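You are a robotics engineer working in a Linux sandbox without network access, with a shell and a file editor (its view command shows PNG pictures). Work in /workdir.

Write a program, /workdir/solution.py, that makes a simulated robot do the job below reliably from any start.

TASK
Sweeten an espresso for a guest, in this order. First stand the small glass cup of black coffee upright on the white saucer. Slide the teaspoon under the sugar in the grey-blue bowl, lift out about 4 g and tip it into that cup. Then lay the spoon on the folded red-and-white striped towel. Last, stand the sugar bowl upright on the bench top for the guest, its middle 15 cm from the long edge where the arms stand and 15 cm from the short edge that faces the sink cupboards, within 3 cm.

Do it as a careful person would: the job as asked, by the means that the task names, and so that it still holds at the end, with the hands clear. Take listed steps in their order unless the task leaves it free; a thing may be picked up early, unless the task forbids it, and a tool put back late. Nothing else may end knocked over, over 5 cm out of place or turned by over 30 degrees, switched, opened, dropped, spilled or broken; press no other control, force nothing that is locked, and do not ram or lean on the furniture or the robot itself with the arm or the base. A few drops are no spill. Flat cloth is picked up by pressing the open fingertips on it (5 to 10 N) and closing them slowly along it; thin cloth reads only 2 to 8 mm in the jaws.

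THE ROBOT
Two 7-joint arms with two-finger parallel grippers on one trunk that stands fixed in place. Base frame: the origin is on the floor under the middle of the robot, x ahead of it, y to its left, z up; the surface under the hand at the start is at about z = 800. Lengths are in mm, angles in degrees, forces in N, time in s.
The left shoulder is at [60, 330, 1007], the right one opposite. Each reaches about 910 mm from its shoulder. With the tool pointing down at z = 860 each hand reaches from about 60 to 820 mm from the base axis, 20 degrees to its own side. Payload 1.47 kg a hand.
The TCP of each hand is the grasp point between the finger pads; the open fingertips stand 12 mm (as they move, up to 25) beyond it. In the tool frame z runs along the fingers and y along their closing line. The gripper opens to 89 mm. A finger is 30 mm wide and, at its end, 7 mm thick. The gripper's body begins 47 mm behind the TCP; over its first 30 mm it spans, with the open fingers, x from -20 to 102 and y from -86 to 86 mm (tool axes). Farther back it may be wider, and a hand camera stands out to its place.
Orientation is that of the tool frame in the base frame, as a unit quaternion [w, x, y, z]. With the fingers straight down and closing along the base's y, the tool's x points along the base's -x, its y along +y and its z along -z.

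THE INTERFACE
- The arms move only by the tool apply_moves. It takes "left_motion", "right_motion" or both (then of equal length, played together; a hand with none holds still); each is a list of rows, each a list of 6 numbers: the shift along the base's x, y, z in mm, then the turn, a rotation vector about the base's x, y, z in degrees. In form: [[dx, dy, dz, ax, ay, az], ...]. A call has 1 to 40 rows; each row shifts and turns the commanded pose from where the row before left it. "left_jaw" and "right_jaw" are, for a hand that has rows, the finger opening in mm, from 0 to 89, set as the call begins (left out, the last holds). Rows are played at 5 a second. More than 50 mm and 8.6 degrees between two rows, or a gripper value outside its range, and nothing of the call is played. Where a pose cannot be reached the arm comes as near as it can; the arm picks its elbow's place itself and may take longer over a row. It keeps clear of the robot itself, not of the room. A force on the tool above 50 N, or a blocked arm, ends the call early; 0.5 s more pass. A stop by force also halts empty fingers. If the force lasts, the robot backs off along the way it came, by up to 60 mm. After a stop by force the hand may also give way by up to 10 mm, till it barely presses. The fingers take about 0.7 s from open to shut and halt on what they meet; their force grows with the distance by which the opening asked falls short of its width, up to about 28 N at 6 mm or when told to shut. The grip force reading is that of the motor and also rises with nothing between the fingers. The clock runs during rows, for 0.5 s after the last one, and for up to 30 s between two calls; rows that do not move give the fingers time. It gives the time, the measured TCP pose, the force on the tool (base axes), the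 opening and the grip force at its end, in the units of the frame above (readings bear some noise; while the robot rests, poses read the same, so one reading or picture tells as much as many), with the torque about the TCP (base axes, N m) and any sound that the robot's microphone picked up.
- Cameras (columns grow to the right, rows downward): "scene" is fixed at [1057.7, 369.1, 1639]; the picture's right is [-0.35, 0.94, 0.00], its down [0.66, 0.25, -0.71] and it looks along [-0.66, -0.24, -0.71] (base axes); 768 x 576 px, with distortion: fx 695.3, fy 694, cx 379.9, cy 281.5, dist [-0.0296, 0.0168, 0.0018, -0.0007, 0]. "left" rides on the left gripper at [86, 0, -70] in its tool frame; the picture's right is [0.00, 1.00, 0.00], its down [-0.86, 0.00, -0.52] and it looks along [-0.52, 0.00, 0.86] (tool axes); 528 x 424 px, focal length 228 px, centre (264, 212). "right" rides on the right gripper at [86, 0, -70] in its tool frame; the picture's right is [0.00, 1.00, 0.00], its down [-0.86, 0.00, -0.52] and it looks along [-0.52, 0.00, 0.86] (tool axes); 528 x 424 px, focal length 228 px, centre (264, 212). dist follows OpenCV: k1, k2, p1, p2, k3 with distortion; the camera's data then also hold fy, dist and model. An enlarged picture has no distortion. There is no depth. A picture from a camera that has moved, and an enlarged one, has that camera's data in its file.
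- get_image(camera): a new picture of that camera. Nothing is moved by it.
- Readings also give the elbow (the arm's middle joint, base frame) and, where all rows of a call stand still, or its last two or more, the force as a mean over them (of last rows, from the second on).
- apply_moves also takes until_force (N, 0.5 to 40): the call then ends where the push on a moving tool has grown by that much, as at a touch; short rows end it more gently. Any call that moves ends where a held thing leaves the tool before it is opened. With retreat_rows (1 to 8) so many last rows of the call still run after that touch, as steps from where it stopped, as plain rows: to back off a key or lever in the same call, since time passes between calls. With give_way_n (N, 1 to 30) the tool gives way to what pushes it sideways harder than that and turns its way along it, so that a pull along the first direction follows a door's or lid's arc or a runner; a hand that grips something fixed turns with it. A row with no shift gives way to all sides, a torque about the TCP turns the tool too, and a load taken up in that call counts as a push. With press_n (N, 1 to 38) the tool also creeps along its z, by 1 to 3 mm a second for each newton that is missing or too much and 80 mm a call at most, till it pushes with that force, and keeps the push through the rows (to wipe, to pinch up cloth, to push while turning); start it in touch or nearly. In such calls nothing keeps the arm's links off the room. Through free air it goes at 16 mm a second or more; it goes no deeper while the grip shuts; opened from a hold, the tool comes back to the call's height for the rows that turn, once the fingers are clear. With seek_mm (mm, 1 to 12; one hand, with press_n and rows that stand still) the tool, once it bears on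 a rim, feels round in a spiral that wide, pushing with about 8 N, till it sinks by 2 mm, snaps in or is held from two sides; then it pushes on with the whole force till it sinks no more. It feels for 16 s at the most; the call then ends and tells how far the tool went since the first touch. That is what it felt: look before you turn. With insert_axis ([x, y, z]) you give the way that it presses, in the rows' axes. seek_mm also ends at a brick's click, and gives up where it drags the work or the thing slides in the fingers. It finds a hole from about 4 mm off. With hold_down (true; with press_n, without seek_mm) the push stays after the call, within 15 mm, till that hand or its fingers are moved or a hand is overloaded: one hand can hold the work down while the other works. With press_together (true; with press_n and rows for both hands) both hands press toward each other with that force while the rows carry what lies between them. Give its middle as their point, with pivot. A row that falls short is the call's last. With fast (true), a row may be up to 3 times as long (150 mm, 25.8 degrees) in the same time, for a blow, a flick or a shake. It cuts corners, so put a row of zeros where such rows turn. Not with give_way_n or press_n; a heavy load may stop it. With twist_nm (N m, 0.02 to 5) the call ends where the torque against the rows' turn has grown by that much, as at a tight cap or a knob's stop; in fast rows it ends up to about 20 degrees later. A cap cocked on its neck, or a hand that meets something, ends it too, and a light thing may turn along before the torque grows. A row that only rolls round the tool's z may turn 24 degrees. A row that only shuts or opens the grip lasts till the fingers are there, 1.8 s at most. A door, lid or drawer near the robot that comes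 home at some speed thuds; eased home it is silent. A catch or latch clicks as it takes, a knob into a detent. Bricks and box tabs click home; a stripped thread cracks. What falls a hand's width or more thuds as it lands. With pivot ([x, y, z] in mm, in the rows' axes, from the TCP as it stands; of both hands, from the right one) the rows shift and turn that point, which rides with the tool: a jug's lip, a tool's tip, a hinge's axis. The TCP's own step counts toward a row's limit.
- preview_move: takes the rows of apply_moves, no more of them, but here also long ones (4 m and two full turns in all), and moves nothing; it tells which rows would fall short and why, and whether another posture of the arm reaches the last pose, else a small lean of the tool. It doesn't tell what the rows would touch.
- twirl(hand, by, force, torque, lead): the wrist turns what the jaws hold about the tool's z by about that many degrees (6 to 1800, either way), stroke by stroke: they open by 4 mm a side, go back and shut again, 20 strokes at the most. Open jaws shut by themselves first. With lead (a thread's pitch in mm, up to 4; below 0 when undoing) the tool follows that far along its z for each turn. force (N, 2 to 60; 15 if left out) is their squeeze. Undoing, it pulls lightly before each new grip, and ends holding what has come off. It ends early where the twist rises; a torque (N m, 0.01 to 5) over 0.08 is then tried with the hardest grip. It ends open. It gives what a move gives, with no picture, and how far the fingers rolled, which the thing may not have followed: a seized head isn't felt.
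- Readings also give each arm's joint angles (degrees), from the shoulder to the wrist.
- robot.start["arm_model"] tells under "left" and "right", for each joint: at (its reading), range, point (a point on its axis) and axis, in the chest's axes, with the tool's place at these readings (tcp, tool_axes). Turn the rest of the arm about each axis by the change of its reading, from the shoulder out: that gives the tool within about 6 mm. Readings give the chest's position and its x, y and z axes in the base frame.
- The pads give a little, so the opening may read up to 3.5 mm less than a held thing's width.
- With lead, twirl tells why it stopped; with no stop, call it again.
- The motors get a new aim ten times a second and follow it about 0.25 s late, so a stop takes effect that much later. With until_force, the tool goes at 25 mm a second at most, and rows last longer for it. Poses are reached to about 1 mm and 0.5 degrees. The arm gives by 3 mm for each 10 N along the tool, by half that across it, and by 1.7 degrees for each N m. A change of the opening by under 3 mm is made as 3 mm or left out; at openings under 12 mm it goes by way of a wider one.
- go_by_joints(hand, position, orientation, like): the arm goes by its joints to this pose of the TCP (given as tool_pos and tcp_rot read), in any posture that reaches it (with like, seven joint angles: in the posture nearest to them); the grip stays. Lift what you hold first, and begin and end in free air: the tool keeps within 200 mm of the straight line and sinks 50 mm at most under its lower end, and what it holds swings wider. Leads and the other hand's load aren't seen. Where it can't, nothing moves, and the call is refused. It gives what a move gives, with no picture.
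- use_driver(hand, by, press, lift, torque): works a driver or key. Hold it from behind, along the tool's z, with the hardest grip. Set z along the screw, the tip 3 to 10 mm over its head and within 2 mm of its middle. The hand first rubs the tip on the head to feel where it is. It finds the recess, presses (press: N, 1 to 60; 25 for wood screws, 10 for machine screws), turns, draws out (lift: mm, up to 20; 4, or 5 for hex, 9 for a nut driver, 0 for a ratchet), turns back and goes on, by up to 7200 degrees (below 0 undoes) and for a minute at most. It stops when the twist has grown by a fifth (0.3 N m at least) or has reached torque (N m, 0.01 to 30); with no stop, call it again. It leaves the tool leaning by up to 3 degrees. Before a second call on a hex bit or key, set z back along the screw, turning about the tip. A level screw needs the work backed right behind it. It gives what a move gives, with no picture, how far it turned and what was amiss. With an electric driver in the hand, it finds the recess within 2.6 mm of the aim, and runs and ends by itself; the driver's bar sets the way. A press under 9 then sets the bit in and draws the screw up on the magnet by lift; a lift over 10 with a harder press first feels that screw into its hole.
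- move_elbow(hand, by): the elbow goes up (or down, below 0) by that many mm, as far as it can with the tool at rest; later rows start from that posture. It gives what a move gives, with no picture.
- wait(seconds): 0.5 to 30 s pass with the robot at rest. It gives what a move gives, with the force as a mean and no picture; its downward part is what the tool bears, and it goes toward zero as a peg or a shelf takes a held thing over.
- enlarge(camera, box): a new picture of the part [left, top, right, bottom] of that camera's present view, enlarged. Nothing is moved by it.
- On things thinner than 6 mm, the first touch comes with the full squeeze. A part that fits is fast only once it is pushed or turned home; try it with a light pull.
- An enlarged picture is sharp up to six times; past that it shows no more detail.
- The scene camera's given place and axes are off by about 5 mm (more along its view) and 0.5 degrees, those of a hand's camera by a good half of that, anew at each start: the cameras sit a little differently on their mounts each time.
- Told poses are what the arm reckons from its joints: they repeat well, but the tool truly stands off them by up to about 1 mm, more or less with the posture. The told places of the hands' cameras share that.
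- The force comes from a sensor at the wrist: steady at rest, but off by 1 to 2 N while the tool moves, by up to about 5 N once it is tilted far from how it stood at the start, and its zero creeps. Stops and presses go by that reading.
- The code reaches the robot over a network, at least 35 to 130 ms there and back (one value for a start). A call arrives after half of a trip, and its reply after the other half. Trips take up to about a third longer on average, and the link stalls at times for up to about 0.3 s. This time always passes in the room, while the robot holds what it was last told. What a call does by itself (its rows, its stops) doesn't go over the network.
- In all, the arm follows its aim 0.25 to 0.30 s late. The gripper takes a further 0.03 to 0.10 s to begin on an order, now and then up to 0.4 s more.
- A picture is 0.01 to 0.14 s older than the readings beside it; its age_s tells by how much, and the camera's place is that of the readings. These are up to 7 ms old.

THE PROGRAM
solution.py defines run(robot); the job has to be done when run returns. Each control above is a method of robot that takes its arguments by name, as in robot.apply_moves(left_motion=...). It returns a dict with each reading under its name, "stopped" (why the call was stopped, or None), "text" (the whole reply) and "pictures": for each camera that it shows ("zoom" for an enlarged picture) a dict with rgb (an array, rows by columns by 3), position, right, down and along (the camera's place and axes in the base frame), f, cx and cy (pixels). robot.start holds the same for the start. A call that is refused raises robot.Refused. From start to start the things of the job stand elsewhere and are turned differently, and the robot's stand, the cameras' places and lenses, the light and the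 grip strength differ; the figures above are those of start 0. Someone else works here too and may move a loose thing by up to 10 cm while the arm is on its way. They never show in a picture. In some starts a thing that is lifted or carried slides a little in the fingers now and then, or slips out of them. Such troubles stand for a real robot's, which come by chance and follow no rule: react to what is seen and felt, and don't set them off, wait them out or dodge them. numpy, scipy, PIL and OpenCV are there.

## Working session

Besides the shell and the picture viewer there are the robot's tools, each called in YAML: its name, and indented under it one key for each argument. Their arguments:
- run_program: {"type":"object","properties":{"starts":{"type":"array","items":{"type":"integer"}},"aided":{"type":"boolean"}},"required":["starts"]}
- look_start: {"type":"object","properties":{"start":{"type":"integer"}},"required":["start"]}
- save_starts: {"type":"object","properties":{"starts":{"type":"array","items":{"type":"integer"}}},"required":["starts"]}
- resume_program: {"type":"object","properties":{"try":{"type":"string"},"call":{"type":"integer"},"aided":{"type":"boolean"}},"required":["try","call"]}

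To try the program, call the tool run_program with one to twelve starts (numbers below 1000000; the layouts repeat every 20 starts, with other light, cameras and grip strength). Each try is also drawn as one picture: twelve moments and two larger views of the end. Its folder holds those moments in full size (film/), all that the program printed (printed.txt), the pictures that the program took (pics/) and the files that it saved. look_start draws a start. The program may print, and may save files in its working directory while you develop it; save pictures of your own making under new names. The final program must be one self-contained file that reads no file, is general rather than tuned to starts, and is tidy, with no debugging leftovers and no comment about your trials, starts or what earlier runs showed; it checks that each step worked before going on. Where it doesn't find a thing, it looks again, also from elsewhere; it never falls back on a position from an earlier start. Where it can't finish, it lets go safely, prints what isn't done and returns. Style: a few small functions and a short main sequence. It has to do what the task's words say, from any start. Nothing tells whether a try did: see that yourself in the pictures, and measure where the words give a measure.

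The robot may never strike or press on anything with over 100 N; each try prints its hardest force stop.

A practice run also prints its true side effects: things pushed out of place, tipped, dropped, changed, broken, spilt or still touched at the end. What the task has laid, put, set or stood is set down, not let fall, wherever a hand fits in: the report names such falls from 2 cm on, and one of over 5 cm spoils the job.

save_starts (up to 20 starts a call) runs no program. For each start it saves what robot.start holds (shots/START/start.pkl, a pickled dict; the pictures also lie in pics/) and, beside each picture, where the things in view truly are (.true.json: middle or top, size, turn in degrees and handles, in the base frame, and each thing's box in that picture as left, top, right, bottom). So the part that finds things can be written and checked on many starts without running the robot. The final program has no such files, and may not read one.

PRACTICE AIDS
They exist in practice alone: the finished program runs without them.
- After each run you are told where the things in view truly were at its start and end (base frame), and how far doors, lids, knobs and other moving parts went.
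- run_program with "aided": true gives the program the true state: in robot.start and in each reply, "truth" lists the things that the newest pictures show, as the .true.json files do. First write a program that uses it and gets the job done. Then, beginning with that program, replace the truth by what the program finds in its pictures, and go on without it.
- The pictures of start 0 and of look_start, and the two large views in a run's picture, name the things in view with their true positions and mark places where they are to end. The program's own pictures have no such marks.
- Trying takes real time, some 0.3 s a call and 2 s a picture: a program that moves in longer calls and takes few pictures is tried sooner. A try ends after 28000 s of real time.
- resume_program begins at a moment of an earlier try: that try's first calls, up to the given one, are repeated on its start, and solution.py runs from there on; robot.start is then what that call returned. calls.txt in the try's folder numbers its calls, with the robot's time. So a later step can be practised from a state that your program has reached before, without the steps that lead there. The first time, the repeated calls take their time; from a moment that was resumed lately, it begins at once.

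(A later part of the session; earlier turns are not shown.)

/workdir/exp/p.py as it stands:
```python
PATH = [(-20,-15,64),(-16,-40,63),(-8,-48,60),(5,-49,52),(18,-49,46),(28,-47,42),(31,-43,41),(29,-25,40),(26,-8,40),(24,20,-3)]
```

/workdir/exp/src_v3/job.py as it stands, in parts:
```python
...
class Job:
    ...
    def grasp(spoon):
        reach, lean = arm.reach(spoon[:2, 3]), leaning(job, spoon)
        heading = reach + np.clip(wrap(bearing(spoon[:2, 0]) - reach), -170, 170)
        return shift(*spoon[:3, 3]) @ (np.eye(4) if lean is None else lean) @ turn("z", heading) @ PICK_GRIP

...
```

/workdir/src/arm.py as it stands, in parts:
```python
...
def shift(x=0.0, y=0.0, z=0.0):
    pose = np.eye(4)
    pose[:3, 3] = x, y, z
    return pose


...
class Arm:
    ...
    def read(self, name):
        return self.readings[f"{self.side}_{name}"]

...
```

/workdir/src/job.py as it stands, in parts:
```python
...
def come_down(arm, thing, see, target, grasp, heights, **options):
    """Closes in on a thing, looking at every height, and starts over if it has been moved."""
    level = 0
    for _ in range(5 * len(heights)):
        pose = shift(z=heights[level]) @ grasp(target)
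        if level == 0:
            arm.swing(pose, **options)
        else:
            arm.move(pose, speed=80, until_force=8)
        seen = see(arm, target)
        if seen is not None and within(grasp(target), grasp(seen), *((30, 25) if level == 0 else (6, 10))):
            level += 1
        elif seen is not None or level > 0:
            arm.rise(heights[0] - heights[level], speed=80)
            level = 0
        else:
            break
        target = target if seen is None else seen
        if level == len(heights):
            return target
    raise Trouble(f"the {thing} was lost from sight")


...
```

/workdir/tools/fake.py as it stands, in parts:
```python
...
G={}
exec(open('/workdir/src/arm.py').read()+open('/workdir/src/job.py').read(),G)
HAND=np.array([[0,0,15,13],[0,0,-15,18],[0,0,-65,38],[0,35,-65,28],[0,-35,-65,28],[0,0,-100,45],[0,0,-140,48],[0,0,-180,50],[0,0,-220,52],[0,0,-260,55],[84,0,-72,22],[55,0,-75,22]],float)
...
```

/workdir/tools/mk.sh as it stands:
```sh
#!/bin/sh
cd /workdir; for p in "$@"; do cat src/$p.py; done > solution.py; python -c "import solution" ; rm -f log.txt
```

View /workdir/view/a.png

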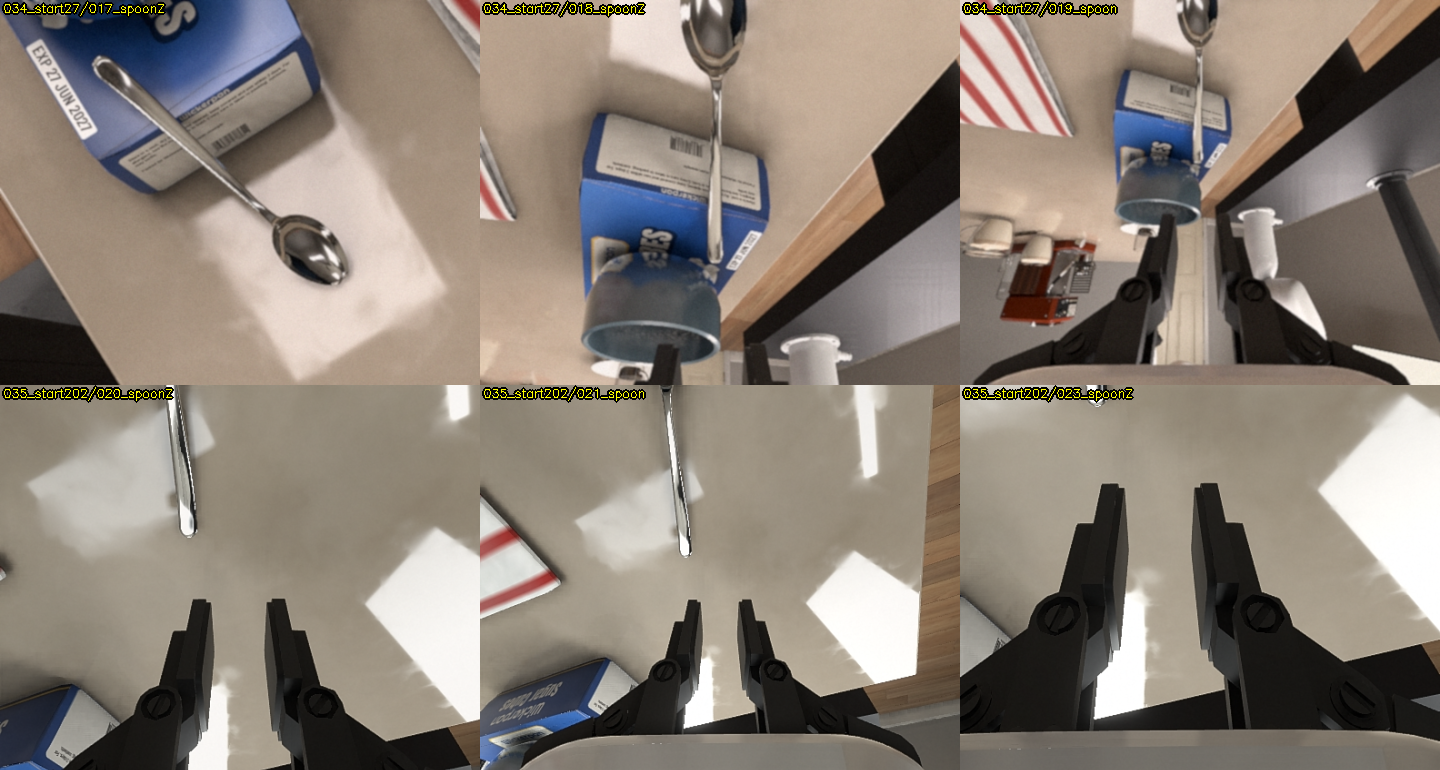

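```bash
cd /workdir && cat tools/sum.py && ls runs/035_start202 | head -30 && cat runs/035_start202/printed.txt && python3 - <<'E'
import re
p='src/job.py'; s=open(p).read()
s=s.replace("        pose = shift(z=heights[level]) @ grasp(target)\n","        pose = shift(*heights[level] * target[:3, 2]) @ grasp(target)\n")
open(p,'w').write(s)
E
tools/mk.sh arm fit see debug job; head -5 runs/034_start27/calls.txt; grep -n "resum\|repeat" runs/034_start27/calls.txt | head
```

```text
import sys,glob,re,numpy as np
for d in sorted(glob.glob(f'/workdir/runs/{sys.argv[1]}*')):
    L=open(d+'/log.txt').read().split('\n'); J={'l':[],'r':[]}; ev=[]; last={}
    for l in L:
        m=re.match(r'\s+([\d.]+) ([lr]) (\[.*?\]) h .*? w \S+ \[(.*?)\] ez (\d+)',l)
        if m: J[m[2]].append([*map(int,m[4].split()),int(m[5])]); last=m
        if l.startswith('GRAMS'): ev.append(l.split()[1][:4]+'g')
        if l.startswith('TROUBLE'): ev.append(f'[{last[1]}s {last[2]} {last[3]} {l[8:]}]')
    o=''
    for k,v in J.items():
        v=np.array(v); o+=f' {k}: J1 {np.abs(v[:,0]).max()} J7 {np.abs(v[:,6]).max()} J6min {v[:,5].min()} ez {v[:,7].min()}'
    print(d.split('/')[-1],o,' '.join(ev))
calls.txt
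film
film.png
log.txt
pics
printed.txt
rec001_fingers.pkl
rec002_fingers.pkl
rec003_corner.pkl
rec004_saucer.pkl
rec005_saucerZ.pkl
rec006_cup.pkl
rec007_cupZ.pkl
rec008_cupZ.pkl
rec009_cupZ.pkl
rec010_cupZ.pkl
rec011_cupZ.pkl
rec012_saucerZ.pkl
rec013_cupZ.pkl
rec014_saucerZ.pkl
rec015_bowl.pkl
rec016_bowlZ.pkl
rec017_spoon.pkl
rec018_spoonZ.pkl
rec019_spoonZ.pkl
rec020_spoonZ.pkl
rec021_spoon.pkl
rec022_spoonZ.pkl
rec023_spoonZ.pkl
rec024_spoonZ.pkl
The spoon was lost from sight.
The job is done.
1 0.1 s get_image
2 0.3 s get_image
3 5.9 s apply_moves
4 6.0 s get_image
5 9.3 s apply_moves
```

```bash
cd /workdir && awk '$2>76 && $2<90' runs/034_start27/calls.txt; ls runs | grep -E "start27$"
```

```text
42 76.2 s apply_moves
43 80.0 s apply_moves
44 81.7 s move_elbow
45 81.8 s get_image
46 82.0 s get_image
47 84.9 s apply_moves
48 85.0 s get_image
49 87.1 s apply_moves
50 87.2 s get_image
51 87.7 s enlarge
52 89.3 s apply_moves
53 89.3 s get_image
028_start27
029_start27
034_start27
```

resume_program:
  try: "034_start27"
  call: 44
  aided: true

```text
start 27: the program ran to its end; ended at 381 s after 170 calls; force stops 0; side effects: none; picture: runs/036_start27/film.png
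truly, at the start (base frame, mm): small glass cup middle [700.0, 472.0, 838.0], turned -160.0 degrees; saucer middle [433.0, 385.0, 810.0], turned 20.0 degrees; teaspoon middle [412.0, -246.0, 807.0], turned 156.0 degrees; sugar bowl middle [450.0, -50.0, 883.0], turned -90.0 degrees; folded tea towel middle [647.0, -90.0, 808.0], turned 5.0 degrees; coffee bench front top [470.0, 520.0, 800.0], turned -90.0 degrees; sugar box middle [450.0, -50.0, 827.0], turned -90.0 degrees; cup size dial middle [682.0, 745.0, 1063.0], turned to -50.0 degrees (shut -50.0, open 50.0); steam machine brew button middle [688.0, 747.0, 1031.0], slid to -0.0 (shut 0.0, open 2.0); folding cup shelf middle [651.0, 828.0, 945.0], turned to 92.0 degrees (shut 0.0, open 92.0); used vanilla coffee capsule middle [667.0, 687.0, 814.0], turned -86.0 degrees; steam wand middle [721.0, 757.0, 940.0], turned to 0.0 degrees (shut 0.0, open 72.0); steam machine capsule lid middle [727.0, 807.0, 1105.0], turned to -0.0 degrees (shut 0.0, open 100.0)
truly, at the end (base frame, mm): small glass cup middle [427.0, 375.0, 844.0], turned -122.0 degrees; saucer middle [433.0, 385.0, 810.0], turned 20.0 degrees; teaspoon middle [648.0, -90.0, 824.0], turned 22.0 degrees; sugar bowl middle [480.0, -279.0, 829.0], turned -89.0 degrees; folded tea towel middle [647.0, -90.0, 808.0], turned 5.0 degrees; coffee bench front top [470.0, 520.0, 800.0], turned -90.0 degrees; sugar box middle [450.0, -50.0, 827.0], turned -90.0 degrees; decaf coffee capsule middle [824.0, -116.0, 818.0], turned 55.0 degrees; steel waste bowl middle [870.0, -320.0, 835.0], turned -90.0 degrees; vanilla coffee capsule middle [872.0, -169.0, 818.0], turned 105.0 degrees; decaf coffee capsule middle [873.0, -118.0, 818.0], turned -180.0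 degrees; cup size dial middle [682.0, 745.0, 1063.0], turned to -50.0 degrees (shut -50.0, open 50.0); steam machine brew button middle [688.0, 747.0, 1031.0], slid to -0.0 (shut 0.0, open 2.0); wooden capsule tray middle [875.0, -95.0, 809.0], turned -93.0 degrees; dark coffee capsule middle [833.0, -21.0, 818.0], turned -38.0 degrees; used vanilla coffee capsule middle [667.0, 687.0, 814.0], turned -86.0 degrees
truly, parts that move: cup size dial turns from -50 (shut) to 50 (open) degrees: -50 at the start, -50 to -50 on the way, -50 at the end; steam machine brew button slides from 0 (shut) to 2 (open) mm: -0 at the start, -0 to -0 on the way, -0 at the end; folding cup shelf turns from 0 (shut) to 92 (open) degrees: 92 at the start, 92 to 92 on the way, 92 at the end; steam wand turns from 0 (shut) to 72 (open) degrees: 0 at the start, 0 to 0 on the way, 0 at the end; steam machine capsule lid turns from 0 (shut) to 100 (open) degrees: -0 at the start, -0 to -0 on the way, -0 at the end; froth dial turns from -60 (shut) to 60 (open) degrees: 60 at the start, 60 to 60 on the way, 60 at the end; latte machine capsule lid turns from 0 (shut) to 85 (open) degrees: -0 at the start, -0 to -0 on the way, -0 at the end; espresso button slides from 0 (shut) to 2 (open) mm: -0 at the start, -0 to -0 on the way, -0 at the end
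The spoon slipped out of the right hand.
The job is done.
```

```bash
cd /workdir && grep -n -B36 -A3 TROUBLE runs/036_start27/log.txt | cut -c1-220; cat src/benchpour.py
```

```text
86-   rec 20 spoonZ
87-   fit 0.41 of 0.32 [-0.2 -0.2  0.  -0.7 38.7  0. ]
88-   shades [np.float32(0.98), np.float32(0.71)] pitch 38.7
89-SEE spoon [ 439.3 -157.4  829.4] -73 err [-2.7  8.6]
90-   148.8 r [ 444. -172.  872.] h -73 F [-0.2, 0.2, -0.1] w 21.6 [ -6   5  11 133  43  60  50] ez 1295 
91-   151.7 r [ 444. -172.  846.] h -73 F [0.0, 0.3, 0.1] w 21.6 [ -6   8  12 134  45  57  47] ez 1290 
92-   152.5 r [ 444. -172.  846.] h -73 F [0.0, 0.4, 0.1] w 21.6 [ -6   8  12 134  45  57  47] ez 1290 
93-   153.9 r [ 444. -172.  846.] h -73 F [0.0, 0.3, 0.2] w 6.8 [ -6   8  12 134  45  57  47] ez 1290 
94-   154.9 r [ 444. -172.  869.] h -73 F [-0.3, 0.2, 0.0] w 6.8 [ -6   5  11 133  44  60  50] ez 1294 
95-   156.8 r [ 478. -280.  869.] h -90 F [-0.2, 0.0, -0.4] w 6.8 [ -5  -1  12 136   0  45  97] ez 1301 
96-   157.6 r [ 478. -281.  869.] h -90 F [-0.1, 0.1, -0.4] w 6.8 [ -5  -1  12 136   0  45  97] ez 1301 
97-   158.4 r [ 478. -281.  869.] h -90 F [-0.2, 0.0, -0.3] w 6.8 [ -5  -1  12 136   0  45  97] ez 1301 
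98-   159.4 r [ 478. -282.  848.] h -90 F [-0.1, -0.2, -0.3] w 6.8 [ -5   1  12 137   0  42  97] ez 1299 
99-   162.9 r [ 479. -281.  825.] h -90 F [-0.1, 0.1, 0.3] w 6.8 [ -5   4  12 138  -1  38  98] ez 1295 stopped in row 14 (right hand): the force on the tool changed by as much as was 
100-   164.1 r [ 479. -281.  826.] h -90 F [-0.2, 0.0, 0.9] w 22.8 [ -5   4  12 138  -1  38  98] ez 1295 
101-   166.1 r [ 478. -281.  956.] h -90 F [-0.4, -0.1, -0.2] w 22.8 [ -5  -9  11 128   2  60  95] ez 1304 
102-   166.9 r [ 478. -280.  955.] h -90 F [0.1, -0.5, -0.7] w 22.8 [ -5  -9  11 128   2  60  96] ez 1304 
103-   rec 21 spoonZ
104-   fit 0.6 of 0.32 [1.1 3.8 0.  1.4 0.6 0. ]
105-   shades [np.float32(0.99), np.float32(0.69)] pitch 0.6
106-SEE spoon [ 480.4 -280.7  800.5] -89 err [ 1.4 -0.7]
107-   171.8 r [ 480. -281.  870.] h -89 F [0.1, 0.0, -0.3] w 22.8 [ -5  -1  11 135   0  46  96] ez 1301 
108-   rec 22 spoonZ
109-   fit 0.58 of 0.32 [ 0.7 -0.3  0.   0.1  0.3  0. ]
110-   shades [np.float32(0.99), np.float32(0.88)] pitch 0.3
111-SEE spoon [ 480.1 -281.4  800.2] -89 err [ 1.1 -1.4]
112-   174.2 r [ 479. -281.  848.] h -89 F [-0.1, -0.2, -0.2] w 22.8 [ -5   2  11 137  -1  42  96] ez 1298 
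113-   rec 23 spoonZ
114-   fit 0.57 of 0.32 [ 0.  -0.2  0.   0.   1.2  0. ]
115-   shades [np.float32(1.0), np.float32(0.86)] pitch 1.2
116-SEE spoon [ 479.8 -281.4  801. ] -89 err [ 0.8 -1.4]
117-   175.9 r [ 480. -282.  848.] h -89 F [-0.2, -0.3, -0.2] w 22.8 [ -5   2  11 136   0  42  96] ez 1298 
118-   178.7 r [ 480. -282.  825.] h -89 F [0.1, -0.2, 0.1] w 20.4 [ -4   5  11 138  -1  38  96] ez 1295 stopped in row 11 (right hand): the force on the tool changed by as much as was 
119-   179.5 r [ 480. -282.  825.] h -89 F [0.1, -0.2, 0.1] w 22.1 [ -4   5  11 138  -1  38  96] ez 1295 
120-   180.7 r [ 480. -282.  825.] h -89 F [0.1, -0.3, 0.1] w 6.8 [ -4   5  11 138  -1  38  96] ez 1295 
121-   181.8 r [ 479. -281.  848.] h -89 F [-0.2, -0.1, -0.3] w 0.0 [ -4   2  11 137   0  42  96] ez 1298 
122:TROUBLE the spoon slipped out of the right hand
123-   182.2 l [ 450.  391. 1048.] h -46 F [0.1, -1.0, -0.6] w 88.8 [ 19 -33 -34 136   7  57 -62] ez 1277 stopped in row 1 (right hand): the held thing left the tool; the commanded pose 
124-   183.1 l [ 450.  391. 1048.] h -46 F [0.1, -1.1, -0.4] w 88.8 [ 19 -33 -34 136   7  57 -62] ez 1277 
125-BY JOINTS from [ 19 -33 -34 136   7  57 -62]

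_k = [0]
def calib(job):
    L, R = job.left, job.right
    job.bowl = search(R, "sugar bowl", see_bowl)
    pick_spoon(job, search(R, "spoon", see_spoon)); hand_over(job)
    rng = np.random.default_rng(int(L.readings['t'] * 10)); first = True
    while _k[0] < 4:
        k = _k[0]
        L.swing(spoon_at(job, rim_of(job.bowl), -20, 60, 35), speed=100, spin=25); L.raise_elbow()
        job.bowl = see_bowl(L, job.bowl); rim = rim_of(job.bowl)
        eye = shift(-192, 0, 73) @ place(rim[:2, 3], rim[2, 3], 180) @ tool(-12) @ np.linalg.inv(CAMERA)
        if first: R.swing(shift(0, -170, 80) @ eye, jaw=89)
        first = False
        R.move(eye)
        p = rng.uniform(36, 42) if k == 0 else rng.uniform(33, 41)
        scoop(job, rim, p); g = weigh(job, rim); print('pitch %.1f' % p, 'area', g and round((g - 2.6) / .0125), 'rec', _n[0])
        lead_spoon(job, rim, [(20, 5, 10), (20, 35, 0)], speed=30, spin=15)
        o = np.array([(630, 225), (630, 115), (470, 225), (470, 115)][k], float)
        to = lambda x, y, z, p: spoon_at(job, place(o + (x, y), BENCH, -90), 0, z, p)
        _k[0] += 1
        L.move(to(-45, 0, 150, 0), speed=80, spin=15); L.move(to(-45, 10, 70, 25), to(-45, 10, 26, 36), speed=80, spin=20)
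        L.move(to(45, 10, 26, 48), to(45, -10, 26, 50), to(-45, -10, 26, 62), to(0, -10, 26, 80), speed=60, spin=15)
        L.rise(130)
        L.swing(place(o + (0, 135), 1120, -90) @ tool(22) @ np.linalg.inv(CAMERA))
        _tag[:] = ['count', o]
        L.close_up(np.r_[o, BENCH], 68)
        L.swing(to(0, 0, 190, 20))

def run(robot):
    job = Job(robot); survey(job); attempt(job, calib, 3)
```

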